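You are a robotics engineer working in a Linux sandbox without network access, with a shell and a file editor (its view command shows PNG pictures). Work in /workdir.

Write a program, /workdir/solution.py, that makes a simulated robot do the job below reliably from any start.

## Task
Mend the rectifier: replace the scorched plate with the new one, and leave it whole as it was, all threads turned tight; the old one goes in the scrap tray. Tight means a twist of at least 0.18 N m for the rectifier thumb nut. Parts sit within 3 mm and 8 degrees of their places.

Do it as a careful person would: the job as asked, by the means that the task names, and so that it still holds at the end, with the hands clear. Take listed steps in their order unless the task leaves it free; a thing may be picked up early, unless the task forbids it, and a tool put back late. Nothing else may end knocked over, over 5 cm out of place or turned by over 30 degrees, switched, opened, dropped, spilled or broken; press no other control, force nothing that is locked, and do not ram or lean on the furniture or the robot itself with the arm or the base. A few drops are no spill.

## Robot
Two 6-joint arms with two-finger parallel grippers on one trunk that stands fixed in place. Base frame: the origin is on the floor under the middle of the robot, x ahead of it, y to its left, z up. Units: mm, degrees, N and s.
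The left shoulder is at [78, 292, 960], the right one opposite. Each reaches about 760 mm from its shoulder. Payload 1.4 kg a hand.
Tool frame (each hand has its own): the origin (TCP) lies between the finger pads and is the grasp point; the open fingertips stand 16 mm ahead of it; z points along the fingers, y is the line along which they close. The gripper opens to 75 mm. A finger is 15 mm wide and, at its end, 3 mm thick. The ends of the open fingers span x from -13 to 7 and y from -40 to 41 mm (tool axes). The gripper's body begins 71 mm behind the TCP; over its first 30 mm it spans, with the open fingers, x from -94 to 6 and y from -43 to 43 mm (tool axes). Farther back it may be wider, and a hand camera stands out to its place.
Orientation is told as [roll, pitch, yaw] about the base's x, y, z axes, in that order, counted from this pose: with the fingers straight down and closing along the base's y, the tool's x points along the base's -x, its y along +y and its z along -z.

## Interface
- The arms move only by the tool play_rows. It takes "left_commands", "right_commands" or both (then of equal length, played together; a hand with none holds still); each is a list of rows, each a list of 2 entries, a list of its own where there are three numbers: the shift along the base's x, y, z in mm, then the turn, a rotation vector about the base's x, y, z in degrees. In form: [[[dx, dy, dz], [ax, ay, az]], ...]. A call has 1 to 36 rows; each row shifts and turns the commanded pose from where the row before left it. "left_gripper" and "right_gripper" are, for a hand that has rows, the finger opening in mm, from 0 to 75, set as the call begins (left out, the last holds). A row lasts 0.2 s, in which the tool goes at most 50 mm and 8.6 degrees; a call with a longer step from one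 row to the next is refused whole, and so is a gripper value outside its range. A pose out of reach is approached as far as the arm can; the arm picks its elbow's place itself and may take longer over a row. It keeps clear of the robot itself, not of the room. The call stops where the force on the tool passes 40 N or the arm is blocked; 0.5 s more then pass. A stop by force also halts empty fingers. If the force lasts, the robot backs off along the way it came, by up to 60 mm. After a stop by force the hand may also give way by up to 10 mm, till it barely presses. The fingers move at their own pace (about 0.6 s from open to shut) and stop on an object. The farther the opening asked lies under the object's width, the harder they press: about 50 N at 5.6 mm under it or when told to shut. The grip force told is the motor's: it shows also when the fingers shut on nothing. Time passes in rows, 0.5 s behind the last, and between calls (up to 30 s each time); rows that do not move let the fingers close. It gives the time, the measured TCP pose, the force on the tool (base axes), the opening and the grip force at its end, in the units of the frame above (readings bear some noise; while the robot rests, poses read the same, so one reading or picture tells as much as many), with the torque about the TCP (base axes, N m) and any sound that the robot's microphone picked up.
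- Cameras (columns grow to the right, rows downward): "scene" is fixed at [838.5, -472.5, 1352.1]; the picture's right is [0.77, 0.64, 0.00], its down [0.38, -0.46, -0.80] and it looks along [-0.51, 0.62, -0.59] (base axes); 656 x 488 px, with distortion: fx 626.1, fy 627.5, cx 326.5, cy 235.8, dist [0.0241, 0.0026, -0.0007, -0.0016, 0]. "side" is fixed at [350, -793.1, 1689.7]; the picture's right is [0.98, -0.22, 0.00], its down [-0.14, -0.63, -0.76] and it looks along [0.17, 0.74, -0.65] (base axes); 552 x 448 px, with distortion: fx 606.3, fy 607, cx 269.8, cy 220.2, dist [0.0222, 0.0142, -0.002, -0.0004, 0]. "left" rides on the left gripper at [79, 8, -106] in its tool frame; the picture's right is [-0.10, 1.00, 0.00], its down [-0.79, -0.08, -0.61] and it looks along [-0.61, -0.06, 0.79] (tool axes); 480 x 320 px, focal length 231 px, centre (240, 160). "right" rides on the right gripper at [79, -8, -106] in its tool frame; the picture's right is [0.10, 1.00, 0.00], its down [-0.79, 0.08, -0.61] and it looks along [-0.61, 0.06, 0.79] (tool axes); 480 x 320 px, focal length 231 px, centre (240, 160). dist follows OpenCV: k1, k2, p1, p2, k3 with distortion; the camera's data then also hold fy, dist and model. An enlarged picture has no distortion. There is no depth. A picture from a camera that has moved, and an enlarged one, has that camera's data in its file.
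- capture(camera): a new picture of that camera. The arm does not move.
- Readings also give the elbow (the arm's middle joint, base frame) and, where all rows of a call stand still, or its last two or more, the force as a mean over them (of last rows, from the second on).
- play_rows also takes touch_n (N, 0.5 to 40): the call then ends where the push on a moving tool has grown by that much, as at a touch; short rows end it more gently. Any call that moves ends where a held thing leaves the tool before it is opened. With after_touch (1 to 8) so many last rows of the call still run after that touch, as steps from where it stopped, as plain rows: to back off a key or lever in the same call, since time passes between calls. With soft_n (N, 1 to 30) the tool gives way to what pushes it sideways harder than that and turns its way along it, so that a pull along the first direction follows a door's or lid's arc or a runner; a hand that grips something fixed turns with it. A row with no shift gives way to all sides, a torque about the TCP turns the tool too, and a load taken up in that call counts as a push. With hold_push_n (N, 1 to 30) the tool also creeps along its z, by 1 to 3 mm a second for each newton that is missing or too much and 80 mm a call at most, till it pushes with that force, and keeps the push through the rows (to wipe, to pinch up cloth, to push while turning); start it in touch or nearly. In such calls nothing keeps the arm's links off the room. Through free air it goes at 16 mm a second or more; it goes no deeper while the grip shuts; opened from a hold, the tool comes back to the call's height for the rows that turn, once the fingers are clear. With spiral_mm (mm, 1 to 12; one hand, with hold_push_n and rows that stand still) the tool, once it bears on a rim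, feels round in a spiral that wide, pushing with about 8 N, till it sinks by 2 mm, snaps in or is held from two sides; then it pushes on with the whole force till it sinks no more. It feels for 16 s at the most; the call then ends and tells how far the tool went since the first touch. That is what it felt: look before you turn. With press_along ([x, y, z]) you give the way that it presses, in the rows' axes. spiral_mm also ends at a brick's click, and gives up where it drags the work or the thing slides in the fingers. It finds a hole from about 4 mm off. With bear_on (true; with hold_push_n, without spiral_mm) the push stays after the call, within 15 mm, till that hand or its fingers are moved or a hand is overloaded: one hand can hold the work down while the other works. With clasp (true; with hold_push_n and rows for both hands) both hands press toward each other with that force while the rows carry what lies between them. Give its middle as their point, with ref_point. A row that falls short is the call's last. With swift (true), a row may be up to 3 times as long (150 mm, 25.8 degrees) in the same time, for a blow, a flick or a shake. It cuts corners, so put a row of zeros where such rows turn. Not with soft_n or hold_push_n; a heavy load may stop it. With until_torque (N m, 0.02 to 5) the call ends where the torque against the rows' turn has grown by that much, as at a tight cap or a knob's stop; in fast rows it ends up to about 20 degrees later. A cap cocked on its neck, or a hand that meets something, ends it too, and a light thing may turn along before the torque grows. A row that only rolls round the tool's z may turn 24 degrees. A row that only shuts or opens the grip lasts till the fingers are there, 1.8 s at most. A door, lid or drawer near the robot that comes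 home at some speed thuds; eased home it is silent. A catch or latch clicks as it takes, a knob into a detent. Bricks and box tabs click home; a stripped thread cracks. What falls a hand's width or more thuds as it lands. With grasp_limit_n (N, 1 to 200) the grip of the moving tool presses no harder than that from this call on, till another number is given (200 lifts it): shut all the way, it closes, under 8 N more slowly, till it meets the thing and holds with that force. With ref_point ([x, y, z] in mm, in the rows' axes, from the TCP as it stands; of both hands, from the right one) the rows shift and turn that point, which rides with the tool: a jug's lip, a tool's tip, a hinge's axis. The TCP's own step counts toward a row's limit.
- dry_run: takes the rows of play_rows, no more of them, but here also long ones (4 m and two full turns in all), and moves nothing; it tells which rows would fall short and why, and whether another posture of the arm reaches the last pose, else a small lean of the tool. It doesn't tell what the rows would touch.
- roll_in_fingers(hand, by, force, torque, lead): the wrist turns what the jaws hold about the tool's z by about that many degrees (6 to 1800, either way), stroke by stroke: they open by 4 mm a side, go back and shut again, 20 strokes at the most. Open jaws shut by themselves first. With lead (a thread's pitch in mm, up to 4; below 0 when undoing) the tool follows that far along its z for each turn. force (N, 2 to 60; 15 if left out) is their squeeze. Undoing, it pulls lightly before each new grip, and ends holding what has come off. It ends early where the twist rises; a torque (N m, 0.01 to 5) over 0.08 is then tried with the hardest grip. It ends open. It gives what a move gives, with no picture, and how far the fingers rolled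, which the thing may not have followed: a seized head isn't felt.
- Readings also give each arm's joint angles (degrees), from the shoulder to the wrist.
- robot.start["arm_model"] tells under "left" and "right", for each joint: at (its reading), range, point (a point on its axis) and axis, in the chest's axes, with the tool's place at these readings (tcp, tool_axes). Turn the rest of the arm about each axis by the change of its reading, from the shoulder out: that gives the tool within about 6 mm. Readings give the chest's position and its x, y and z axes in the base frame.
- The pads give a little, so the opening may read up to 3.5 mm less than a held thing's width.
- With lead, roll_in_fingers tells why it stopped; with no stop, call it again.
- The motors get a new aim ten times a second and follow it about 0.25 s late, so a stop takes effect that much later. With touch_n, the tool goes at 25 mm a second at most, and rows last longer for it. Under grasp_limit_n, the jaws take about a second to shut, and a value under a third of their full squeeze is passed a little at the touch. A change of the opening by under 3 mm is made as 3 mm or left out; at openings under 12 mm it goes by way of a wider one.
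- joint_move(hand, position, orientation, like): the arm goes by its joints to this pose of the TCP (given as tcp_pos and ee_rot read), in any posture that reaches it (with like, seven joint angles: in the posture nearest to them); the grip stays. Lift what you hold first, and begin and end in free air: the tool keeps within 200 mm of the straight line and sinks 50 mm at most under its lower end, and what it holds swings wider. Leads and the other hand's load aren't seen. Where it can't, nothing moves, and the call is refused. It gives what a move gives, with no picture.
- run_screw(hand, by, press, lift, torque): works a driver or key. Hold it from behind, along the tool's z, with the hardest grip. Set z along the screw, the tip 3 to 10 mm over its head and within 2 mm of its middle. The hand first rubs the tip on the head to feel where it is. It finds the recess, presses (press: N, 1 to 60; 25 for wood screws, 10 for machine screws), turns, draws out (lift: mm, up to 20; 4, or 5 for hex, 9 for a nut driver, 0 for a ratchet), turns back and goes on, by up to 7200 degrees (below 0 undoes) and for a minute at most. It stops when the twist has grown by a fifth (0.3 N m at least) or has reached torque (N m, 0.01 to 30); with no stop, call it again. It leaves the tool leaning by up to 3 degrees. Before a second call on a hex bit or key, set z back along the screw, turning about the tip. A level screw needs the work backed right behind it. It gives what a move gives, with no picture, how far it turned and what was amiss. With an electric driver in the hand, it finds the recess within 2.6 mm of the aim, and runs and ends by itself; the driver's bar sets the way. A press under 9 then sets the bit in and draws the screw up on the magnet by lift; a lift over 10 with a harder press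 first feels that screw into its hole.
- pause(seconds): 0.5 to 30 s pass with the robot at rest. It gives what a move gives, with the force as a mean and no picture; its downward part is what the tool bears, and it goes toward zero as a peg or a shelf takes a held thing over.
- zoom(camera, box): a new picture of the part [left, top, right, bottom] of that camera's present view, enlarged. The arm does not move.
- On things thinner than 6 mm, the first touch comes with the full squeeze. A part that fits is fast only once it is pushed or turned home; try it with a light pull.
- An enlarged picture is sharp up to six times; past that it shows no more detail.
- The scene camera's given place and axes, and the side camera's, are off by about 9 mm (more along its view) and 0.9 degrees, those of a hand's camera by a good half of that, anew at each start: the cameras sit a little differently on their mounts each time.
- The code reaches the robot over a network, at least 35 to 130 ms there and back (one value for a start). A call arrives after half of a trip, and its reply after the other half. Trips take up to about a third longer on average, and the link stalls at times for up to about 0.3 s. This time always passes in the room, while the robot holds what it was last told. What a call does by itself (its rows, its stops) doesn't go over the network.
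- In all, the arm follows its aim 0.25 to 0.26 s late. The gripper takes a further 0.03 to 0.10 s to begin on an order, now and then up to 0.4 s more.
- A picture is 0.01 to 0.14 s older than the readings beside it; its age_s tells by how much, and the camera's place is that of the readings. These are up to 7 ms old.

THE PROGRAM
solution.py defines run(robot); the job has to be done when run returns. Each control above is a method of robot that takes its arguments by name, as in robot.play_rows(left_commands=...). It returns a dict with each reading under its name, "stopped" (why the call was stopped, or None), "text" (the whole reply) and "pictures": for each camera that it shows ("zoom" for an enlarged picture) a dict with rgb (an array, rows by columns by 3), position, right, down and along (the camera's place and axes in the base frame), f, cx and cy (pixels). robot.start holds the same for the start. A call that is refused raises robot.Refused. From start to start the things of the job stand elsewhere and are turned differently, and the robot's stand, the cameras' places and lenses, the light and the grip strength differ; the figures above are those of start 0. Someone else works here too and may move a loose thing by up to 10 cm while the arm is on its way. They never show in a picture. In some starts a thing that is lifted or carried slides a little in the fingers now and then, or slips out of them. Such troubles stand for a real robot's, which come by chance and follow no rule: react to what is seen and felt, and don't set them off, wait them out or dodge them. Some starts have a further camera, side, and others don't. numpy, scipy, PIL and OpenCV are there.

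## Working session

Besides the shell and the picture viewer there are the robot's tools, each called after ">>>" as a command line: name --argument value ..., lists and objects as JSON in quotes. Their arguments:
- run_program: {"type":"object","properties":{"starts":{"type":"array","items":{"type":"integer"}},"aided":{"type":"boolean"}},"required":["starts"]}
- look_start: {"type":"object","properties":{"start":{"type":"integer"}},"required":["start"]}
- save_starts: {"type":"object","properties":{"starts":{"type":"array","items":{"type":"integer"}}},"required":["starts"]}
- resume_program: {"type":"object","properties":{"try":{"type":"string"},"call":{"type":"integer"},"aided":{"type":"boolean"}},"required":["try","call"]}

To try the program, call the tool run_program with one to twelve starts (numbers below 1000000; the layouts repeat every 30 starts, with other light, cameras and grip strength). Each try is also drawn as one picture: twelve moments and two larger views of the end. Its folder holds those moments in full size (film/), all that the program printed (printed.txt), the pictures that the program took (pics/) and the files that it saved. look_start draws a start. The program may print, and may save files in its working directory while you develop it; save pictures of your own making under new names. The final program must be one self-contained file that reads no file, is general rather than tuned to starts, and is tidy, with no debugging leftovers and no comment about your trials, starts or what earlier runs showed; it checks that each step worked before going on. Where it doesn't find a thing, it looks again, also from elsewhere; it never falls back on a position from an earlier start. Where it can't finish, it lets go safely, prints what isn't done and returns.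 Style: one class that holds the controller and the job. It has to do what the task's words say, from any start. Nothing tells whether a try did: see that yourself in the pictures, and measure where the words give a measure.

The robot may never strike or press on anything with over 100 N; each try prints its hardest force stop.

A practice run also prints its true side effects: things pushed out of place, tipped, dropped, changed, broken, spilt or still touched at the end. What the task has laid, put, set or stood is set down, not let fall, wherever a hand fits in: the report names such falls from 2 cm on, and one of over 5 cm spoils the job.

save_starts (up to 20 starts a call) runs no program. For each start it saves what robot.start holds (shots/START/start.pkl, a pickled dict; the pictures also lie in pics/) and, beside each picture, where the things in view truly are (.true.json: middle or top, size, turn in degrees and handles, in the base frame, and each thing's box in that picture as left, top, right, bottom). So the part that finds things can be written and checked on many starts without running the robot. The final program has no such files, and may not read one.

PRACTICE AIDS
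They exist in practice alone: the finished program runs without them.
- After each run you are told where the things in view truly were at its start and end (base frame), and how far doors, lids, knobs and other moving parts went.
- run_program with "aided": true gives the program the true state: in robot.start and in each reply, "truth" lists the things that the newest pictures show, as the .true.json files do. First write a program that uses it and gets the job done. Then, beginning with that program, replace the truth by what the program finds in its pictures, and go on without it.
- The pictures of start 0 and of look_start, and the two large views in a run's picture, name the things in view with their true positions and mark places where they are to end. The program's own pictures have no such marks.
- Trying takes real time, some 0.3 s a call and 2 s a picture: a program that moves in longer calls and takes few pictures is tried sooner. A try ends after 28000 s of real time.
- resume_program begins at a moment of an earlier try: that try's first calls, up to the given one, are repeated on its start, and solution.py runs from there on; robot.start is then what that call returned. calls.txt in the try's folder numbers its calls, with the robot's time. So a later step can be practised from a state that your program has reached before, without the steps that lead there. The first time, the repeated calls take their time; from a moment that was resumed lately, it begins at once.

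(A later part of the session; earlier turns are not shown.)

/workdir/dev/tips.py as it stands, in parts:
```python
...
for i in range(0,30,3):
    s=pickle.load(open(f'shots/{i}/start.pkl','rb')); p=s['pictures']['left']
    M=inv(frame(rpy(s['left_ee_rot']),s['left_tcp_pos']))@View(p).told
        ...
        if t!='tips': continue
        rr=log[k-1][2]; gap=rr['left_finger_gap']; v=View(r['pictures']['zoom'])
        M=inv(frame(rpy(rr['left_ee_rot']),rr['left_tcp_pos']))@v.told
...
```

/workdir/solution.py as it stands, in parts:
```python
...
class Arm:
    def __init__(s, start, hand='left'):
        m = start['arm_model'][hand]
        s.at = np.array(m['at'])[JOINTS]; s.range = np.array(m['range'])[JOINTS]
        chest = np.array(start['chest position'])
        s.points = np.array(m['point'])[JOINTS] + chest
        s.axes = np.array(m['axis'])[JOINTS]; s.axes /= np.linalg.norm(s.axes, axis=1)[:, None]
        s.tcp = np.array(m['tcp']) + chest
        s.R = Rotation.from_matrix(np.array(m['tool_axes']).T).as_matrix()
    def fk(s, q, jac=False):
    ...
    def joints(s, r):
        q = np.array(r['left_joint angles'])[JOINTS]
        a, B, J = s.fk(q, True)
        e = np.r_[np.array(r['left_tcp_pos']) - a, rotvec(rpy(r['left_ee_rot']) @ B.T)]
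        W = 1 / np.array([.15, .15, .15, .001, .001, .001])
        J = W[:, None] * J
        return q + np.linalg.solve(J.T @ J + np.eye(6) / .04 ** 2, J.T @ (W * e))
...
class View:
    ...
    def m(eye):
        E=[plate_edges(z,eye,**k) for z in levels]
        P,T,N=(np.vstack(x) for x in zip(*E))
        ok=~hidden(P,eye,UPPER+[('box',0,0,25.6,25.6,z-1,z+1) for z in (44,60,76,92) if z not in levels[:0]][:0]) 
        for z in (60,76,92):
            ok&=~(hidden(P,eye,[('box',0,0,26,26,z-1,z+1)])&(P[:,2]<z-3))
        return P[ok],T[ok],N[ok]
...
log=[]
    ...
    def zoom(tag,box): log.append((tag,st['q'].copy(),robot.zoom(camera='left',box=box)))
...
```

```bash
cd /workdir
cat > dev/core.py <<'E'
"""Replace the scorched plate of the rectifier stack with the left arm and its hand camera."""
from types import SimpleNamespace

import cv2
import numpy as np
from scipy.spatial.transform import Rotation

JOINTS = [0, 1, 3, 4, 5, 6]
FRICTION = np.array([0.3, 1.2, 0.65, 0.75, 0.8, 0.8])
SHAKE = FRICTION * [1, 1, -1, -1, 1, 1]
LEAN = 20.0
DOWN = np.diag([-1.0, 1.0, -1.0])
MOUNT, OFFSET, SAG, TOOL, STUD = slice(0, 6), slice(6, 12), slice(12, 18), slice(18, 21), slice(21, 24)


class Trouble(Exception):
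    pass


def rot(v):
    return cv2.Rodrigues(np.array(v, float))[0]


def rotvec(R):
    return Rotation.from_matrix(R).as_rotvec()


def frame(R=None, p=(0, 0, 0)):
    T = np.eye(4)
    T[:3, 3] = p
    if R is not None:
        T[:3, :3] = R
    return T


def inv(T):
    return frame(T[:3, :3].T, -T[:3, :3].T @ T[:3, 3])


def apply(T, points):
    return np.asarray(points, float) @ T[:3, :3].T + T[:3, 3]


def nudge(x):
    return frame(rot(x[3:]), x[:3])


def twist(T):
    return np.r_[T[:3, 3], rotvec(T[:3, :3])]


def shift(x=0.0, y=0.0, z=0.0):
    return frame(p=(x, y, z))


def level(p, yaw):
    return frame(rot([0, 0, np.radians(yaw)]), p)


def heading(T):
    return np.degrees(np.arctan2(T[1, 0] - T[0, 1], T[0, 0] + T[1, 1]))


def wrap(angle, period=360.0):
    return (angle + period / 2) % period - period / 2


def between(A, B, t):
    R = rot(t * rotvec(B[:3, :3] @ A[:3, :3].T)) @ A[:3, :3]
    return frame(R, A[:3, 3] + t * (B[:3, 3] - A[:3, 3]))


def eased(n):
    """n fractions that rise to 1, gently at both ends."""
    speed = np.minimum(np.minimum(np.arange(1, n + 1), np.arange(n, 0, -1)), 3.0)
    return np.cumsum(speed) / speed.sum()


def read_tool(reply):
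    R = Rotation.from_euler('xyz', reply['left_ee_rot'], degrees=True).as_matrix()
    return frame(R @ DOWN, reply['left_tcp_pos'])


def told_pose(picture):
    axes = np.array([picture['right'], picture['down'], picture['along']]).T
    return frame(Rotation.from_matrix(axes).as_matrix(), picture['position'])


TIP = frame((rot([0, -np.radians(LEAN), 0]) @ DOWN).T, (5.7, 0, 15))


def make_view(picture, pose):
    return SimpleNamespace(rgb=picture['rgb'].astype(np.float32), f=picture['f'], pose=pose,
                           centre=np.array([picture['cx'], picture['cy']]) - 0.5)


def project(view, points):
    return view.centre + view.f * points[..., :2] / np.maximum(points[..., 2:], 1.0)


def in_picture(view, uv, margin=2):
    size = np.array(view.rgb.shape[1::-1])
    return np.all((uv > margin) & (uv < size - 1 - margin), axis=-1)


def sample(image, uv):
    return cv2.remap(image, uv.astype(np.float32), None, cv2.INTER_LINEAR, borderMode=cv2.BORDER_REPLICATE)


def hidden(points, eye, solids):
    out = np.zeros(len(points), bool)
    ray = eye - points
    for (x, y), half, low, high in solids:
        for z in np.linspace(low, high, 2 + int((high - low) / 1.5)):
            t = (z - points[:, 2]) / ray[:, 2]
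            d = points[:, :2] + t[:, None] * ray[:, :2] - (x, y)
            inside = np.hypot(*d.T) < half if np.isscalar(half) else np.all(abs(d) < half, axis=1)
            out |= inside & (t > 2e-3)
    return out


def plate_edges(eye, z=4.0):
    rows = []
    for n in np.array([[1., 0, 0], [0, 1, 0], [-1, 0, 0], [0, -1, 0]]):
        t = np.array([-n[1], n[0], 0])
        near = eye @ n > 25
        for r, span, sign, height, weight in ((25, 22, 1, z - 1 if near else z + 1, 0.1 if near else 1),
                                              (20, 17, -1, z + 1, 1)):
            rows += [np.r_[n * r + u * t + [0, 0, height], t, sign * n, weight] for u in np.arange(-span, span + 0.1)]
    return np.array(rows)


def edge_pixels(view, X, edges):
    uv = project(view, apply(X, edges[:, :3]))
    t = project(view, apply(X, edges[:, :3] + 0.1 * edges[:, 3:6])) - uv
    n = np.c_[t[:, 1], -t[:, 0]] / (np.linalg.norm(t, axis=1)[:, None] + 1e-9)
    out = project(view, apply(X, edges[:, :3] + 0.1 * edges[:, 6:9])) - uv
    return uv, n * np.sign(np.sum(n * out, axis=1))[:, None]


def fit_blue(view, X, model, prior=(20, 20, 20, .1, .1, .1), coarse=0):
    blue = cv2.GaussianBlur(view.rgb[..., 2] - view.rgb[..., 0], (0, 0), 0.8)
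    X0 = X
    if coarse:
        edges = model(inv(X)[:3, 3])
        uv, n = edge_pixels(view, X, edges[::3])
        soft = cv2.GaussianBlur(blue, (0, 0), 1.5)
        grid = np.arange(-coarse, coarse + 1, 2.0)
        shifts = np.stack(np.meshgrid(grid, grid), -1).reshape(-1, 1, 2)
        middle = apply(X, edges[:, :3].mean(0))
        u0 = project(view, middle)
        best = (-np.inf,)
        for scale in (.92, .96, 1, 1.04, 1.08):
            w = u0 + (uv - u0) * scale + shifts
            score = (np.clip(sample(soft, w - 2 * n) - sample(soft, w + 2 * n), -30, 30) * in_picture(view, w)).sum(1)
            best = max(best, (score.max(), scale, score.argmax()))
        _, scale, k = best
        X = shift(*(np.r_[(u0 + shifts[k, 0] - view.centre) / view.f, 1] * middle[2] / scale - middle)) @ X
    belief = np.diag(1 / np.array(prior) ** 2.)
    for reach in (7, 6, 4, 3, 2, 2):
        edges = model(inv(X)[:3, 3])
        uv, n = edge_pixels(view, X, edges)
        seen = in_picture(view, uv, 4)
        if seen.sum() < 20:
            return X, belief, 0.0
        P, weight, uv, n = edges[seen, :3], edges[seen, 9], uv[seen], n[seen]
        steps = np.arange(-reach - 1.5, reach + 1.6, 0.5)
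        profile = sample(blue, uv[:, None] + steps[:, None] * n[:, None])
        slope = profile[:, :-4] - profile[:, 4:]
        k, i = slope[:, 1:-1].argmax(1) + 1, np.arange(len(P))
        a, b, c = slope[i, k - 1], slope[i, k], slope[i, k + 1]
        good = (b > 12) & (b >= a) & (b >= c)
        found = uv + (steps[k + 2] + 0.25 * (a - c) / np.minimum(a - 2 * b + c, -1e-6) + 0.3)[:, None] * n
        for _ in range(4):
            C = apply(X, P)
            r = np.sum((found - project(view, C)) * n, axis=1)
            g = np.c_[n, -np.sum(n * C[:, :2], axis=1) / C[:, 2]] * (view.f / C[:, 2:]) @ X[:3, :3]
            J = np.hstack([g, np.cross(P, g)])
            w = weight * good / (1 + (r / (reach / 5)) ** 2) ** 2 / 0.8 ** 2
            H = J.T @ (w[:, None] * J) + belief
            X = X @ nudge(np.linalg.solve(H, J.T @ (w * r) - belief @ twist(inv(X0) @ X)))
    return X, H, np.sum(weight * good * (abs(r) < 1.2)) / weight.sum()


def finger_apex(view, guess, px):
    grey = cv2.GaussianBlur(view.rgb.mean(2), (0, 0), 0.7)
    u, v = np.meshgrid(np.arange(-14, 14, 0.07), np.arange(-14, 10, 0.07))
    uv = guess + px * np.stack([u, v], -1)
    patch = sample(grey, uv)
    dark = patch < (np.percentile(patch, 1) + np.median(patch[:len(patch) // 3])) / 2
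    _, labels, stats, _ = cv2.connectedComponentsWithStats(dark.astype(np.uint8))
    if len(stats) < 2:
        return guess
    finger = uv[labels == 1 + stats[1:, cv2.CC_STAT_AREA].argmax()]
    top = finger[:, 1].min()
    return np.array([finger[finger[:, 1] < top + 1.5 * px, 0].mean(), top])


class Mender:
    def __init__(self, robot):
        self.robot = robot
        start = robot.start
        model = start['arm_model']['left']
        chest = np.array(start['chest position'])
        self.home = np.array(model['at'])[JOINTS]
        self.limits = np.array(model['range'])[JOINTS] + [2.0, -2.0]
        self.limits[2, 0] = 25.0
        self.pivots = np.array(model['point'])[JOINTS] + chest
        self.axes = np.array(model['axis'])[JOINTS]
        self.axes /= np.linalg.norm(self.axes, axis=1)[:, None]
        self.home_tool = frame(Rotation.from_matrix(np.array(model['tool_axes']).T).as_matrix(), model['tcp'] + chest)
        self.mount = inv(read_tool(start)) @ told_pose(start['pictures']['left'])
        self.focal = start['pictures']['left']['f']
        self.x = np.zeros(24)
        self.x[SAG] = [0, 0.5, 0.3, 2.3, 2.3, 0]
        self.cov = np.diag(np.r_[5, 5, 12, [0.012] * 3, [1.5] * 6, 0.01, [1] * 4, 0.5, [1.5] * 3, [50] * 3] ** 2)
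        self.fix = np.eye(4)
        self.bias = np.zeros(6)
        self.take(start)
        self.command = self.home.copy()
        self.aim = self.home.copy()
        self.yaw = 0.0
        self.landmarks = []
        self.solids = []

    # ---- kinematics

    def forward(self, q):
        T, axes, pivots = np.eye(4), [], []
        for axis, pivot, angle in zip(self.axes, self.pivots, np.radians(q - self.home)):
            axes.append(T[:3, :3] @ axis)
            pivots.append(apply(T, pivot))
            R = rot(axis * angle)
            T = T @ frame(R, pivot - R @ pivot)
        T = T @ self.home_tool
        return T, np.radians(np.hstack([np.cross(axes, T[:3, 3] - pivots), axes]).T)

    def tool(self, q, x):
        T, J = self.forward(q)
        levers = np.degrees(J[2] + np.cross(J[3:].T, T[:3, :3] @ [-44, 0, -110])[:, 2]) / 400
        return self.forward(q + x[OFFSET] - x[SAG] * levers)[0] @ shift(*x[TOOL])

    def camera(self, q, x):
        return self.tool(q, x) @ self.mount @ nudge(x[MOUNT])

    def tip(self):
        return self.fix @ self.tool(self.q, self.x) @ TIP

    def eye(self):
        return self.fix @ self.camera(self.q, self.x)

    def solve(self, F, q=None):
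        """Joint readings that put the fingertips at F, and by how much they miss it."""
        goal = inv(self.fix) @ F @ inv(TIP)
        q = self.aim if q is None else q
        weight = np.array([1, 1, 1, 200, 200, 200.])
        for _ in range(30):
            T = self.tool(q, self.x)
            error = weight * np.r_[goal[:3, 3] - T[:3, 3], rotvec(goal[:3, :3] @ T[:3, :3].T)]
            J = weight[:, None] * self.forward(q)[1]
            step = np.linalg.solve(J.T @ J + 1e-3 * np.eye(6), J.T @ error)
            q, before = np.clip(q + step / max(1, abs(step).max() / 15), *self.limits.T), q
            if abs(q - before).max() < 0.02:
                break
        return q, np.linalg.norm(error)

    def reachable(self, *frames):
        return all(self.solve(F)[1] < 1 for F in frames)

    # ---- motion

    def take(self, reply):
        self.reply = reply
        self.gap = reply['left_finger_gap']
        q = np.array(reply['left_joint angles'])[JOINTS]
        (T, J), read = self.forward(q), read_tool(reply)
        weight = 1 / np.array([.15, .15, .15, .001, .001, .001])
        error = weight * np.r_[read[:3, 3] - T[:3, 3], rotvec(read[:3, :3] @ T[:3, :3].T)]
        J = weight[:, None] * J
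        self.q = q + np.linalg.solve(J.T @ J + np.eye(6) / 0.04 ** 2, J.T @ error)

    def play(self, commands, **options):
        rows, ends = [], []
        for q in commands:
            before = ends[-1] if ends else self.command
            A, B = self.forward(before)[0], self.forward(q)[0]
            n = 1 + int(max(np.linalg.norm(B[:3, 3] - A[:3, 3]) / 45,
                            np.degrees(np.linalg.norm(rotvec(B[:3, :3] @ A[:3, :3].T))) / 8.4))
            for k in range(1, n + 1):
                ends.append(before + (q - before) * k / n)
                B = self.forward(ends[-1])[0]
                rows.append([list(B[:3, 3] - A[:3, 3]), list(np.degrees(rotvec(B[:3, :3] @ A[:3, :3].T)))])
                A = B
        for k in range(0, len(rows), 36):
            self.take(self.robot.play_rows(left_commands=rows[k:k + 36], **options))
            self.command = ends[k:k + 36][-1]
            if self.reply['stopped']:
                raise Trouble(self.reply['stopped'])

    def follow(self, frames, wait=0, **options):
        path = [self.aim]
        for F in frames:
            path.append(self.solve(F, path[-1])[0])
        path[0] = self.q
        leads = FRICTION * np.clip(np.diff(path, axis=0) / 0.06, -1, 1)
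        commands = [self.command] * wait + list(path[1:] + leads + self.bias)
        self.aim = path[-1]
        self.play(commands + [commands[-1], self.aim + self.bias], **options)

    def glide(self, F, pace=30.0, **options):
        if not self.reachable(F):
            raise Trouble('a pose is out of reach')
        A = self.tip()
        d = twist(inv(A) @ F)
        n = 2 + int(max(np.linalg.norm(d[:3]) / pace, np.degrees(np.linalg.norm(d[3:])) / 6))
        self.follow([between(A, F, t) for t in eased(n)], **options)

    def settle(self, F, tolerance=1.5, tries=3):
        for _ in range(tries):
            self.aim = self.solve(F)[0]
            centre = self.aim + self.bias
            swings = [centre + SHAKE * a * (-1) ** k for k, a in enumerate(np.linspace(1.5, 0.6, 8))]
            self.play([q for q in swings for _ in range(2)] + [centre])
            self.bias = np.clip(self.bias + 0.6 * (self.aim - self.q), -FRICTION, FRICTION)
            if self.miss(F) < tolerance:
                break

    def miss(self, F):
        return np.linalg.norm(self.tip()[:3, 3] - F[:3, 3])

    def fingers(self, gap, **options):
        self.play([self.command], left_gripper=gap, **options)

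    # ---- seeing

    def picture(self, point, half):
        """An enlarged picture that shows about half mm all round the point."""
        p = apply(inv(self.eye()), point)
        h = int(np.clip(half * self.focal / max(p[2], 1), 26, 160)) // 2 * 2
        size = np.array([1.5 * h, h])
        middle = np.clip([240, 160] + self.focal * p[:2] / max(p[2], 1), size, [480, 320] - size).round()
        reply = self.robot.zoom(camera='left', box=[int(u) for u in np.r_[middle - size, middle + size]])
        return make_view(reply['pictures']['zoom'], self.eye())

    def learn(self, residual, noise):
        """Kalman update from a function of the state that should be zero."""
        x = self.x
        for _ in range(2):
            r = residual(x)
            J = np.array([(residual(x + 1e-4 * e) - r) / 1e-4 for e in np.eye(len(x))]).T
            gain = self.cov @ J.T @ np.linalg.inv(J @ self.cov @ J.T + noise)
            x = self.x - gain @ (r + J @ (self.x - x))
        self.x = x
        self.cov = self.cov - gain @ J @ self.cov

    def calibrate_fingers(self):
        middles = []
        for gap in (60, 30):
            self.fingers(gap)
            view = self.picture(self.tip()[:3, 3], gap / 3 + 16)
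            half = self.gap / 2 + 1.63
            tips = apply(inv(view.pose) @ self.tip(), [[0, -half, 0], [0, half, 0]])
            rays = [np.r_[(finger_apex(view, project(view, p), view.f / p[2]) - view.centre) / view.f, 1] for p in tips]
            depths = np.linalg.lstsq(np.c_[-rays[0], rays[1]], tips[1] - tips[0], rcond=None)[0]
            middles.append((depths[0] * rays[0] + depths[1] * rays[1]) / 2)
        if np.linalg.norm(middles[0] - middles[1]) > 2.5:
            return False
        seen = 0.75 * middles[0] + 0.25 * middles[1]
        self.learn(lambda x: apply(self.mount @ nudge(x[MOUNT]), seen) - TIP[:3, 3], 0.05 ** 2 * np.eye(3))
        return True

    def stud(self, z=0.0, yaw=None):
        return level(self.x[STUD] + [0, 0, z], self.yaw if yaw is None else yaw)

    def sight_stack(self, foot, yaw, solids, search=6.0):
        """Fit the plate whose foot is that high on the stud; returns its yaw, or None."""
        def model(eye):
            edges = plate_edges(eye)
            return edges[~hidden(edges[:, :3] + [0, 0, foot], eye + [0, 0, foot], solids)]

        self.fix = np.eye(4)
        view = self.picture(self.stud(foot + 12)[:3, 3], 36 + search)
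        guess = inv(view.pose) @ self.stud(foot, yaw)
        X, H, share = fit_blue(view, guess, model, coarse=int(search * view.f / guess[2, 3]))
        self.share = share
        if share < 0.55:
            return None
        yaw = heading(view.pose @ X)

        def residual(x):
            return twist(inv(X) @ inv(self.camera(self.q, x)) @ level(x[STUD] + [0, 0, foot], yaw))

        local = np.diag([0.9, 0.9, 0.9, 0.005, 0.005, 1.0]) ** 2
        noise = np.linalg.inv(H) + local
        self.innovation = residual(self.x)
        self.learn(residual, noise)
        error = local @ np.linalg.solve(noise, residual(self.x))
        self.fix = self.stud(foot, yaw) @ shift(*error[:3]) @ inv(self.stud(foot, yaw))
        return heading(self.eye() @ X)
E
cat > dev/x1.py <<'E'

import pickle
np.set_printoptions(precision=1, suppress=True, linewidth=200)
UPPER=[((0,0),11.5,92,104),((0,0),12.5,104,112),((0,0),14.5,112,120),((0,0),13.5,120,137),((0,-20),(4,12),98,102),((0,-32),(6,7),96,104)]
class Spy:
    def __init__(s,robot): s.r=robot; s.start=robot.start; s.log=[]; s.n=0; s.truth=robot.start.get('truth'); s.Refused=robot.Refused; s.m=None; s.tag=''
    def __getattr__(s,name):
        def call(**k):
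            r=getattr(s.r,name)(**k); s.n+=1
            if r.get('truth'): s.truth=r['truth']
            if r.get('pictures'): s.log.append(dict(n=s.n,tag=s.tag,pic=list(r['pictures'].values())[0],eye=s.m.eye(),tip=s.m.tip(),stud=s.m.stud(),gap=s.m.gap,truth=r.get('truth')))
            return r
        return call
    def true(s,name): 
        t=[t for t in s.truth if t['name']==name]
        return t[0] if t else None
def save(m,name):
    pickle.dump({k:v for k,v in m.__dict__.items() if k!='robot'},open(f'{name}.pkl','wb')); print('checkpoint',name,'call',m.robot.n,'t',m.reply['clock'])
def run(robot):
    spy=Spy(robot); m=Mender(spy); spy.m=m
    try: job(m,spy)
    finally: pickle.dump(spy.log,open('log.pkl','wb'))
def prepare(m,spy):
    c=spy.true('scorched plate')['centre']; m.x[STUD]=[c[0]+8,c[1]-8,745]; m.yaw=-45.
    d=m.x[STUD]-m.pivots[0]; radial=np.degrees(np.arctan2(d[1],d[0])); m.radial=radial
    def look(yaw,back,up,search):
        m.glide(m.stud(up,yaw)@shift(-back)); y=m.sight_stack(88,m.yaw,UPPER,search)
        print('look',round(yaw),up,'share %.2f'%m.share,y and round(y,1),m.innovation[:3],np.degrees(m.innovation[3:]),'stud',m.x[STUD])
        if y: m.yaw=y
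    look(m.yaw,50,200,30); look(radial+40,25,175,15); look(radial-45,25,175,10); look(m.yaw,20,170,8)
    m.glide(m.stud(170)@shift(-120,-110)); m.glide(m.stud(35)@shift(-120,-110)); print('fingers',m.calibrate_fingers(),m.x[MOUNT][:3],np.degrees(m.x[MOUNT][3:]))
    m.glide(m.stud(170)@shift(-120,-110),left_gripper=50)
    look(m.yaw,10,150,8); look(radial+45,5,145,6); look(radial-45,5,145,6)
    print('off',m.x[OFFSET],'sag',m.x[SAG],'tool',m.x[TOOL])
    save(m,'ready')
def job(m,spy):
    prepare(m,spy)
    grip=lambda z,yaw: m.stud(z,yaw)@shift(-4)
    ok=[a for a in np.arange(-80,81,5)+m.radial if m.reachable(grip(120,a),grip(160,a))]
    lo,hi=max(ok[0],m.radial-65),min(ok[-1],m.radial+65); print('arc',lo-m.radial,hi-m.radial)
    z=126.
    m.glide(grip(145,lo),left_gripper=44); m.glide(grip(z,lo),pace=6); m.settle(grip(z,lo))
    def arc(a,b,z0,z1,**k):
        n=int(abs(b-a)/7)+2
        m.follow([grip(z0+(z1-z0)*t,a+(b-a)*t) for t in eased(n)],**k)
    def say(tag,F):
        r=m.reply; e=twist(inv(F)@m.tip())
        print(' ',tag,e[:3],np.degrees(e[3:]),'gap',m.gap,r['left_gripper_force'],'F',r['left_contact_force'],'T',r['left_wrist_torque'][2],r.get('sound',''))
    for k in range(10):
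        spy.tag='nut'; m.sight_stack(88,m.yaw,UPPER,4); t=spy.true('rectifier thumb nut')
        print(k,m.reply['clock'],'share %.2f'%m.share,m.innovation[:3],t and (t['centre'],t['yaw'],t['tilt']),[(n[:3],spy.true(n) and spy.true(n)['yaw']) for n in ('pressure ring','red lug','rectifier block')])
        if t: z=126+t['centre'][2]-867
        say('open',grip(z,lo))
        if m.miss(grip(z,lo))>2.5: m.settle(grip(z,lo)); say('settled',grip(z,lo))
        m.fingers(0); say('shut',grip(z,lo))
        arc(lo,hi,z,z+.3); say('turned',grip(z,hi))
        if k in(0,9): print(m.reply['text'][-500:])
        m.fingers(44); arc(hi,lo,z,z)
    save(m,'ten')
E
cat dev/core.py dev/x1.py > solution.py; python3 -c "import solution"
```

```text
(no output)
```

>>> run_program --starts '[3,12]' --aided true

```text
start 3: the program ran to its end; ended at 195 s after 81 calls; force stops 0; side effects: none; picture: runs/010_start3/film.png
truly, at the start (base frame, mm): black lug middle [468.0, 199.0, 776.0], turned -45.0 degrees; rectifier plate middle [477.0, 209.0, 784.0], turned -45.0 degrees; plate spacer middle [477.0, 209.0, 792.0], turned -45.0 degrees; rectifier plate middle [477.0, 209.0, 800.0], turned -45.0 degrees; plate spacer middle [477.0, 209.0, 808.0], turned -45.0 degrees; new plate middle [368.0, 311.0, 760.0], turned -45.0 degrees; plate spacer middle [477.0, 209.0, 824.0], turned -45.0 degrees; rectifier plate middle [477.0, 209.0, 832.0], turned -45.0 degrees; red lug middle [468.0, 199.0, 840.0], turned -45.0 degrees; stack insulator middle [477.0, 209.0, 848.0], turned -45.0 degrees; pressure ring middle [477.0, 209.0, 856.0], turned -45.0 degrees; rectifier thumb nut middle [477.0, 209.0, 867.0], turned -45.0 degrees; scorched plate middle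 [477.0, 209.0, 816.0], turned -45.0 degrees; scrap top [555.0, 105.0, 744.0], turned -51.0 degrees; plate rest middle [368.0, 311.0, 751.0], turned -45.0 degrees; vacuum tube middle [442.0, 421.0, 787.0], turned -45.0 degrees
truly, at the end (base frame, mm): black lug middle [468.0, 199.0, 776.0], turned -45.0 degrees; rectifier plate middle [477.0, 209.0, 784.0], turned -45.0 degrees; plate spacer middle [477.0, 209.0, 792.0], turned -45.0 degrees; rectifier plate middle [477.0, 209.0, 799.0], turned -45.0 degrees; plate spacer middle [477.0, 209.0, 807.0], turned -45.0 degrees; new plate middle [368.0, 311.0, 760.0], turned -45.0 degrees; plate spacer middle [477.0, 209.0, 823.0], turned -45.0 degrees; rectifier plate middle [477.0, 209.0, 831.0], turned -45.0 degrees; red lug middle [468.0, 199.0, 839.0], turned -45.0 degrees; stack insulator middle [477.0, 209.0, 847.0], turned -45.0 degrees; pressure ring middle [477.0, 209.0, 855.0], turned -45.0 degrees; rectifier thumb nut middle [477.0, 209.0, 870.0], turned 170.0 degrees; scorched plate middle [477.0, 209.0, 815.0], turned -45.0 degrees; scrap top [555.0, 105.0, 744.0], turned -51.0 degrees; rectifier block middle [477.0, 209.0, 809.0], turned -45.0 degrees; vacuum tube middle [548.0, 315.0, 787.0], turned -45.0 degrees
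  0.1  0.1] gap 24.2 52.3 F [1.9, -0.6, -0.3] T -0.01 
  turned [-2.   0.1  0.7] [-0.3  0.8 -0.2] gap 24.2 52.1 F [-1.0, -0.1, 0.6] T -0.07 
5 132.3 share 0.98 [-0.3  0.1  0.3] ([477.0, 209.0, 868.0], -115.0, 0) [('pre', -45.0), ('red', -45.0), ('rec', -45.0)]
  open [-0.7 -1.2  0.8] [-0.1  0.1  0.4] gap 44.2 0.0 F [-0.8, 0.1, -0.2] T 0.03 
  shut [-0.3 -0.   1. ] [0.2 0.  0.3] gap 24.6 51.8 F [-0.7, 0.5, 0.3] T 0.07 
  turned [-0.2  0.3  1.5] [-0.3  0.  -0.7] gap 24.6 52.2 F [-0.1, -1.2, 0.2] T -0.04 
6 144.6 share 0.98 [-0.3  0.1  0.2] ([477.0, 209.0, 869.0], 13.0, 0) [('pre', -45.0), ('red', -45.0), ('rec', -45.0)]
  open [ 0.2 -0.6 -0.9] [-0.2 -0.1  0.5] gap 43.5 0.0 F [0.6, 0.5, -0.3] T 0.01 
  shut [ 0.5  0.  -0.9] [-0.   0.   0.4] gap 24.8 51.5 F [-0.5, 1.2, -0.4] T 0.03 
  turned [-0.  -0.  -0.2] [-0.2  0.5 -0.3] gap 24.8 52.1 F [0.6, 0.3, -0.2] T -0.02 
7 157.4 share 0.98 [-0.2  0.2  0.2] ([477.0, 209.0, 869.0], 143.0, 0) [('pre', -45.0), ('red', -45.0), ('rec', -45.0)]
  open [ 0.  -1.6  0.8] [-0.3 -0.2  0.5] gap 43.8 0.0 F [-1.7, 0.2, -0.2] T 0.02 
  shut [0.3 0.1 0.9] [ 0.1 -0.2  0.4] gap 24.3 51.9 F [-1.5, -1.0, 0.7] T -0.03 
  turned [0.1 0.  1.5] [-0.5  0.  -0.5] gap 24.3 52.1 F [0.6, 0.2, 0.8] T -0.07 
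8 170.2 share 0.97 [ 0.  -0.1  0.1] ([477.0, 209.0, 869.0], -87.0, 0) [('pre', -45.0), ('red', -45.0), ('rec', -45.0)]
  open [-0.  -1.2  1.3] [-0.1 -0.1  0.6] gap 44.3 0.2 F [-0.2, 0.6, -0.5] T 0.04 
  shut [ 0.4 -0.   1.3] [ 0.1 -0.1  0.4] gap 24.3 52.2 F [-0.4, -0.2, -0.3] T 0.02 
  turned [0.3 0.1 1.8] [-0.5 -0.1 -0.4] gap 24.3 51.7 F [1.1, 0.3, 0.0] T 0.0 
9 182.3 share 0.98 [-0.1  0.1  0.7] ([477.0, 209.0, 870.0], 41.0, 0) [('pre', -45.0), ('red', -45.0), ('rec', -45.0)]
  open [-1.2 -2.1  0.1] [-0.6  0.   0.5] gap 44.5 0.0 F [0.2, -0.7, -0.6] T 0.04 
  shut [-0.8  0.2  0.4] [-0.   0.   0.5] gap 24.8 52.4 F [0.4, -0.1, 1.9] T 0.0 
  turned [-0.6  0.4  0.9] [-0.5  0.  -0.5] gap 24.8 51.9 F [0.2, 0.0, -0.4] T -0.07 
5.8]
left_elbow: [215.3, 258.9, 1184.2]
right_tcp_pos: [271.2, 14.9, 986.2]
right_ee_rot: [-0.1, -0.1, 1.0]
right_contact_force: [-0.2, 0.1, 0.6]
right_wrist_torque: [-0.01, -0.01, 0.0]
right_finger_gap: 75.0
right_gripper_force: 0.1
right_joint angles: [51.1, 31.2, 0.0, 63.2, 85.6, 90.2, 50.1]
right_elbow: [158.1, -178.0, 1186.0]
left joints allow a turn about the tool's z of: [190.0, -50.0]
chest position: [0.0, 0.0, 959.9]
chest axes: [[1.0, 0.0, -0.0001], [0.0, 1.0, 0.0], [0.0001, 0.0, 1.0]]
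checkpoint ten call 81 t 195.2

start 12: the program ran to its end; ended at 238 s after 98 calls; force stops 0; side effects: none; picture: runs/010_start12/film.png
truly, at the start (base frame, mm): black lug middle [503.0, 22.0, 776.0], turned -45.0 degrees; rectifier plate middle [513.0, 32.0, 784.0], turned -45.0 degrees; plate spacer middle [513.0, 32.0, 792.0], turned -45.0 degrees; rectifier plate middle [513.0, 32.0, 800.0], turned -45.0 degrees; plate spacer middle [513.0, 32.0, 808.0], turned -45.0 degrees; new plate middle [403.0, 135.0, 760.0], turned -45.0 degrees; plate spacer middle [513.0, 32.0, 824.0], turned -45.0 degrees; rectifier plate middle [513.0, 32.0, 832.0], turned -45.0 degrees; red lug middle [503.0, 22.0, 840.0], turned -45.0 degrees; stack insulator middle [513.0, 32.0, 848.0], turned -45.0 degrees; pressure ring middle [513.0, 32.0, 856.0], turned -45.0 degrees; rectifier thumb nut middle [513.0, 32.0, 867.0], turned -45.0 degrees; scorched plate middle [513.0, 32.0, 816.0], turned -45.0 degrees; scrap top [569.0, -115.0, 744.0], turned -11.0 degrees; plate rest middle [403.0, 135.0, 751.0], turned -45.0 degrees; vacuum tube middle [442.0, 279.0, 785.0], turned -45.0 degrees
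truly, at the end (base frame, mm): black lug middle [503.0, 22.0, 776.0], turned -45.0 degrees; rectifier plate middle [513.0, 32.0, 784.0], turned -45.0 degrees; plate spacer middle [513.0, 32.0, 792.0], turned -45.0 degrees; rectifier plate middle [513.0, 32.0, 800.0], turned -45.0 degrees; plate spacer middle [513.0, 32.0, 808.0], turned -45.0 degrees; new plate middle [403.0, 135.0, 760.0], turned -45.0 degrees; plate spacer middle [513.0, 32.0, 824.0], turned -44.0 degrees; rectifier plate middle [512.0, 32.0, 832.0], turned -42.0 degrees; red lug middle [504.0, 22.0, 840.0], turned -39.0 degrees; stack insulator middle [512.0, 33.0, 848.0], turned -10.0 degrees; pressure ring middle [513.0, 33.0, 856.0], turned 32.0 degrees; rectifier thumb nut middle [513.0, 32.0, 869.0], turned 129.0 degrees; scorched plate middle [513.0, 32.0, 816.0], turned -45.0 degrees; scrap top [569.0, -115.0, 744.0], turned -11.0 degrees; rectifier block middle [513.0, 32.0, 809.0], turned -45.0 degrees; vacuum tube middle [583.0, 138.0, 787.0], turned -45.0 degrees
, -1.8, 0.2] T -0.02 
  settled [-1.5 -1.9 -3.6] [-0.6  0.5  0. ] gap 43.8 0.0 F [2.9, -0.9, 0.4] T 0.02 
  shut [-1.1 -0.9 -3.6] [-0.3  0.5 -0.1] gap 24.8 56.2 F [3.4, -0.9, -0.8] T 0.0 
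  turned [-3.  -0.  -3.1] [ 0.1  1.  -0.8] gap 24.8 56.2 F [-1.0, -0.3, -0.2] T -0.02 
6 162.0 share 0.97 [ 0.3 -0.3  0.2] ([513.0, 32.0, 868.0], 133.0, 0) [('pre', 32.0), ('red', -39.0), ('rec', -45.0)]
  open [3.8 1.8 9.2] [ 1.1 -1.   0.2] gap 43.8 0.1 F [-2.0, 2.3, -0.1] T 0.03 
  settled [0.8 0.8 1.8] [ 0.2 -0.3  0. ] gap 43.8 0.0 F [-0.2, 0.4, 0.0] T 0.0 
  shut [0.8 0.8 1.7] [ 0.2 -0.2  0. ] gap 24.8 56.5 F [-0.8, -0.1, -0.1] T 0.03 
  turned [1.5 1.  2. ] [ 0.2 -0.4 -0.8] gap 24.8 56.4 F [-0.2, 1.2, 0.1] T -0.01 
7 183.9 share 0.97 [ 0.2 -0.3  0.3] ([513.0, 32.0, 868.0], -138.0, 0) [('pre', 32.0), ('red', -39.0), ('rec', -45.0)]
  open [0.2 1.  4.7] [ 0.4 -0.3  0.3] gap 43.8 0.0 F [1.1, -0.7, 0.0] T 0.06 
  settled [-0.2  0.5  1.6] [ 0.   0.  -0.1] gap 43.8 0.1 F [1.6, -1.2, 1.5] T 0.01 
  shut [-0.6  0.2  1.4] [-0.1  0.  -0. ] gap 24.8 55.9 F [2.1, -1.7, 0.9] T 0.02 
  turned [-1.1  0.2  1.6] [ 0.1  0.2 -0.5] gap 24.8 55.9 F [-1.3, 0.0, 0.2] T -0.05 
8 205.8 share 0.96 [-0.1  0.  -0.2] ([513.0, 32.0, 869.0], -48.0, 0) [('pre', 32.0), ('red', -39.0), ('rec', -45.0)]
  open [-0.5 -1.  -1.3] [-0.3  0.2  0.5] gap 43.8 0.0 F [1.5, -0.8, 0.6] T -0.02 
  shut [-0.6  0.3 -1.4] [-0.   0.1  0.4] gap 24.6 56.3 F [0.0, -0.4, -0.3] T 0.07 
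  turned [ 0.1  1.2 -1.1] [ 0.2  0.4 -0.4] gap 24.6 55.7 F [0.1, -1.2, 0.1] T -0.02 
9 215.6 share 0.97 [ 0.  -0.2  0.2] ([513.0, 32.0, 869.0], 40.0, 0) [('pre', 32.0), ('red', -39.0), ('rec', -45.0)]
  open [0.4 0.7 3.5] [ 0.2 -0.3  0.4] gap 43.6 0.0 F [-0.4, -0.8, -0.4] T 0.03 
  settled [-0.1 -0.3  4.5] [ 0.2 -0.2  0. ] gap 43.6 0.0 F [1.7, -0.7, 0.6] T 0.01 
  shut [0.2 0.  4.6] [ 0.3 -0.3  0.1] gap 24.6 55.9 F [2.7, -0.7, 1.1] T 0.0 
  turned [0.5 1.1 4.8] [ 0.1 -0.5 -0.9] gap 24.6 55.6 F [1.8, -2.5, 0.7] T -0.03 
102.1, 42.8]
left_elbow: [263.0, 175.8, 1108.9]
right_tcp_pos: [304.9, -130.0, 985.6]
right_ee_rot: [0.6, 0.4, 0.8]
right_contact_force: [-0.9, -0.6, -0.2]
right_wrist_torque: [0.01, 0.0, 0.0]
right_finger_gap: 75.0
right_gripper_force: 0.1
right_joint angles: [30.3, 14.0, 0.0, 87.7, 78.4, 89.3, 29.4]
right_elbow: [132.1, -258.1, 1215.9]
left joints allow a turn about the tool's z of: [170.0, -70.0]
chest position: [0.0, 0.1, 959.9]
chest axes: [[1.0, 0.0, 0.0], [0.0, 1.0, 0.0], [0.0, 0.0, 1.0]]
checkpoint ten call 98 t 238.0
```

```bash
cd /workdir; head -32 runs/010_start12/printed.txt | cut -c1-170 | grep -v "^right\|^left\|^chest"; echo; head -16 runs/010_start3/printed.txt | cut -c1-170; sed -n 1,200p runs/010_start12/printed.txt | grep -A5 "^[2345] " | cut -c1-150
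```

```text
look -45 200 share 0.97 -45.7 [24.1  4.8 -0.1] [ 2.4  0.2 -0. ] stud [508.   44.4 745.8]
look 9 175 share 0.97 -45.0 [-1.6  9.6  0.8] [-0.2 -0.7 -0. ] stud [514.5  36.4 743.8]
look -76 175 share 0.99 -44.4 [-1.3 -1.  -0.5] [-0.3  0.8 -0. ] stud [515.   34.7 738.6]
look -44 170 share 0.99 -44.8 [-0.4  1.1 -0.2] [ 0.1 -0.1 -0. ] stud [515.9  35.6 738.7]
fingers True [-0.4 -2.6 14.9] [ 0.1 -0.2 -0.2]
look -45 150 share 0.99 -44.5 [ 0.4 -0.5  0.6] [ 0.2 -0.1  0. ] stud [515.4  36.3 736.6]
look 14 145 share 0.98 -44.8 [-0.2  0.6  0.2] [-0.3 -0.1  0. ] stud [515.7  35.8 736.7]
look -76 145 share 0.98 -44.6 [0.2 0.  0.2] [-0.1  0.2 -0. ] stud [515.4  36.1 736.8]
off [ 0.1 -0.  -0.1 -0.1  2.2  0.1] sag [0.  0.4 0.  2.1 2.3 0. ] tool [-0.9  0.2  0.3]
checkpoint ready call 21 t 33.0
arc -45.0 45.0
0 41.3 share 0.97 [0.2 0.7 0.4] ([513.0, 32.0, 867.0], -45.0, 0) [('pre', -45.0), ('red', -45.0), ('rec', -45.0)]
  open [-1.4 -0.1 -0.1] [-0.   0.2 -0.1] gap 44.0 0.2 F [0.5, -0.4, -0.1] T 0.0 
  shut [-0.9 -0.2 -0.2] [ 0.   0.2 -0.2] gap 24.8 56.0 F [0.7, 0.1, -0.6] T -0.03 
  turned [-0.9  0.6  0.2] [ 0.   0.3 -0.6] gap 24.8 56.0 F [-3.3, 2.4, 0.0] T -0.03 
01.7, 43.4]
1 51.6 share 0.96 [0.1 0.1 0.4] ([513.0, 32.0, 867.0], 45.0, 0) [('pre', -45.0), ('red', -45.0), ('rec', -45.0)]
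  open [ 0.4 -0.2  2.7] [ 0.2 -0.2  0.4] gap 43.8 0.1 F [-1.5, 1.0, 0.4] T 0.0 
  settled [-0.7 -1.  -4.9] [-0.3  0.3  0. ] gap 43.8 0.1 F [-1.7, 0.6, -0.8] T 0.01 
  shut [-1.2 -0.3 -4.7] [-0.3  0.3  0.1] gap 24.8 56.7 F [-1.5, 0.7, -0.8] T 0.0 

look -45 200 share 0.94 -43.5 [11.6  6.5 12.8] [ 0.6 -1.1  0. ] stud [477.8 202.9 738.3]
look 27 175 share 1.00 -44.3 [-6.9 -5.9  2. ] [-0.5  1.2 -0. ] stud [477.2 208.3 736.9]
look -58 175 share 1.00 -44.4 [-1.8  1.2  1.3] [0.4 0.5 0. ] stud [476.1 207.9 735. ]
look -44 170 share 0.97 -44.9 [-1.   1.2  0.4] [ 0.3  0.3 -0. ] stud [475.6 207.5 734.5]
fingers True [ 4.1  2.8 -5.3] [0.1 0.3 0.3]
look -45 150 share 0.97 -44.7 [ 0.5 -0.2  0.5] [ 0.3  0.1 -0. ] stud [475.  208.2 739.6]
look 32 145 share 1.00 -44.6 [ 0.1 -0.5 -0.2] [-0.3 -0.1  0. ] stud [475.3 208.1 739.7]
look -58 145 share 1.00 -44.5 [-0.3 -0.1  0.4] [ 0.   0.2 -0. ] stud [475.2 208.3 739.3]
off [ 0.  -0.6  0.6 -0.3 -0.3 -0.9] sag [ 0.   0.1  0.4  2.2  2.4 -0. ] tool [-0.3  0.6  0.1]
checkpoint ready call 21 t 33.6
arc -65.0 65.0
0 46.0 share 0.98 [-0.2  0.3 -0. ] ([477.0, 209.0, 867.0], -45.0, 0) [('pre', -45.0), ('red', -45.0), ('rec', -45.0)]
  open [-0.1 -0.8 -0.8] [-0.1  0.1 -0.1] gap 44.0 0.1 F [1.5, -0.7, 0.9] T -0.02 
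  shut [ 0.1  0.1 -1. ] [ 0.1  0.1 -0.1] gap 24.6 52.1 F [1.2, 0.0, 0.3] T 0.01 
  turned [-0.1  0.3 -0.5] [-0.2  0.1 -0.2] gap 24.6 52.2 F [0.8, 0.3, -0.6] T -0.01 
1]
2 73.3 share 0.97 [-0.   0.2  0.5] ([513.0, 32.0, 867.0], 134.0, 0) [('pre', -38.0), ('red', -45.0), ('rec', -45.0)]
  open [0.8 1.  4.5] [ 0.4 -0.3  0.2] gap 43.8 0.0 F [2.1, -1.4, 0.7] T 0.05 
  settled [-1.8 -3.4 -5.7] [-0.7  0.6 -0. ] gap 43.8 0.1 F [-1.5, 0.7, -0.2] T -0.04 
  shut [-1.5 -0.8 -5.1] [-0.2  0.5  0.1] gap 24.8 55.9 F [2.2, -0.5, 0.4] T -0.03 
  turned [-2.4  0.5 -4.8] [-0.1  0.9 -0.4] gap 24.8 56.1 F [-2.3, 2.2, -0.5] T -0.02 
3 95.7 share 0.97 [0.4 0.3 0.4] ([513.0, 32.0, 867.0], -135.0, 0) [('pre', 32.0), ('red', -39.0), ('rec', -45.0)]
  open [1.2 2.3 6.1] [ 0.4 -0.6  0.3] gap 43.8 0.0 F [1.3, -0.8, 0.0] T 0.02 
  settled [-1.4 -1.5 -1.8] [-0.4  0.4 -0.1] gap 43.8 0.2 F [-2.6, 1.8, -0.8] T -0.02 
  shut [-1.  -0.3 -1.3] [-0.1  0.3 -0.1] gap 24.8 55.6 F [-1.6, 0.1, -0.1] T 0.0 
  turned [-1.7  0.4 -1. ] [ 0.   0.6 -0.7] gap 24.8 56.3 F [-4.1, 3.9, -1.9] T -0.05 
4 117.9 share 0.97 [ 0.2 -0.1  0. ] ([513.0, 32.0, 868.0], -46.0, 0) [('pre', 32.0), ('red', -39.0), ('rec', -45.0)]
  open [1.8 1.4 2.7] [ 0.4 -0.5  0.4] gap 43.8 0.0 F [1.4, -0.8, 0.4] T 0.03 
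  settled [ 0.4  0.3 -3.4] [-0.2  0.1  0.1] gap 43.8 0.0 F [0.0, 0.2, -1.5] T 0.0 
  shut [ 0.2  0.2 -3.3] [-0.3  0.1  0.1] gap 24.8 56.5 F [1.2, -0.4, -0.7] T 0.02 
  turned [-0.1  0.1 -3. ] [-0.   0.3 -0.5] gap 24.8 55.9 F [0.3, -0.8, -0.3] T -0.06 
5 139.7 share 0.97 [0.4 0.1 0.4] ([513.0, 32.0, 868.0], 44.0, 0) [('pre', 32.0), ('red', -39.0), ('rec', -45.0)]
  open [-0.  -0.6  3.9] [0.2 0.  0.3] gap 43.8 0.1 F [2.5, -1.8, 0.2] T -0.02 
  settled [-1.5 -1.9 -3.6] [-0.6  0.5  0. ] gap 43.8 0.0 F [2.9, -0.9, 0.4] T 0.02 
  shut [-1.1 -0.9 -3.6] [-0.3  0.5 -0.1] gap 24.8 56.2 F [3.4, -0.9, -0.8] T 0.0 
  turned [-3.  -0.  -3.1] [ 0.1  1.  -0.8] gap 24.8 56.2 F [-1.0, -0.3, -0.2] T -0.02 
6 162.0 share 0.97 [ 0.3 -0.3  0.2] ([513.0, 32.0, 868.0], 133.0, 0) [('pre', 32.0), ('red', -39.0), ('rec', -45.0)]
```

View /workdir/runs/010_start12/film.png

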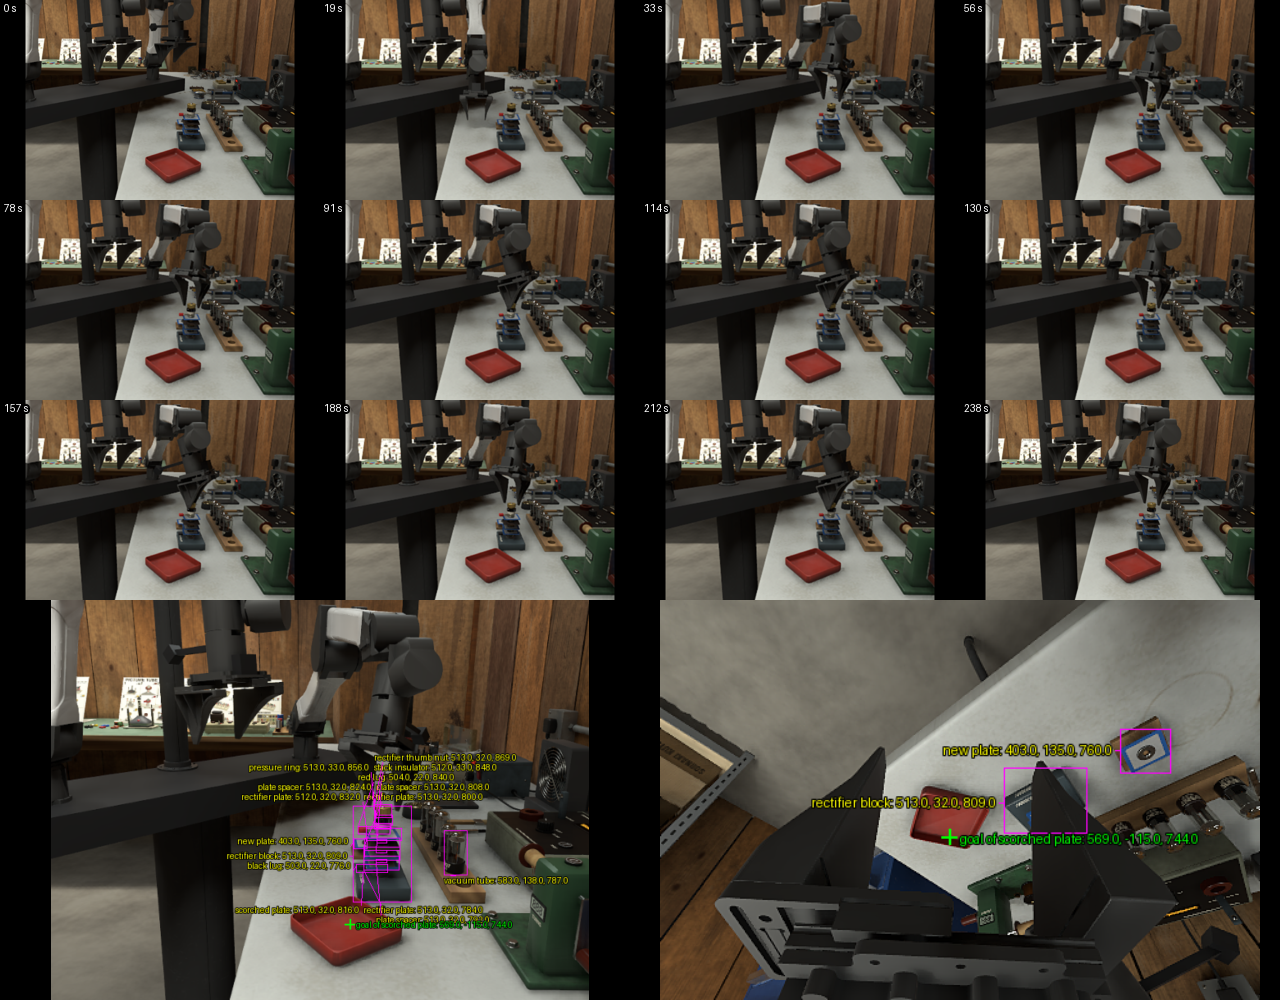

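```bash
cd /workdir; python3 - <<'E'
s=open('dev/x1.py').read()
open('dev/spy.py','w').write(s[:s.index('def job(m,spy)')])
E
cat > dev/x2.py <<'E'
def job(m,spy):
    c=spy.true('scorched plate')['centre']; m.x[STUD]=[c[0],c[1],740]; m.yaw=-45.
    rng=np.random.default_rng(0); out=[]
    for name,F in (('stack',m.stud(175)),('table',m.stud(40)@shift(-120,-110))):
        if name=='table': m.glide(m.stud(175)@shift(-120,-110))
        m.glide(F)
        for mode,back,sg in (('step',1.0,np.array([1,-1,1,1,1,1])),('step',1.0,np.array([-1,-1,-1,-1,-1,-1])),('step',.5,np.array([1,-1,1,1,1,1])),('ramp',1.0,np.array([1,-1,1,1,1,1])),('dith',0,0),('dith2',0,0)):
            E=[]
            for k in range(7):
                G=F@shift(*rng.uniform(-4,4,3)); q=m.solve(G)[0]; m.aim=q
                away=q+sg*(back+FRICTION); end=q-sg*FRICTION*.8
                if mode=='step': m.play([away]*3+[end]*4+[q])
                elif mode=='ramp': m.play([away]*3+[q-sg*FRICTION*.2,q-sg*FRICTION*.5,end,end,end,q])
                elif mode=='dith': m.play([q+SHAKE*a*(-1)**k for k,a in enumerate(np.linspace(1.6,0.6,10)) for _ in range(2)]+[q])
                else: m.play([q+SHAKE*a*(-1)**k for k,a in enumerate(np.linspace(2.6,1.0,16))]+[q])
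                E.append(np.r_[m.q-q,twist(inv(G)@m.tip())[:3]])
            E=np.array(E); out.append((name,mode,back,E))
            with np.printoptions(precision=2): print(name,mode,back,'mean',E.mean(0),'std',E.std(0))
    pickle.dump(out,open('out.pkl','wb')); print('\n'*900)
E
cat dev/core.py dev/spy.py dev/x2.py > solution.py
```

```text
(no output)
```

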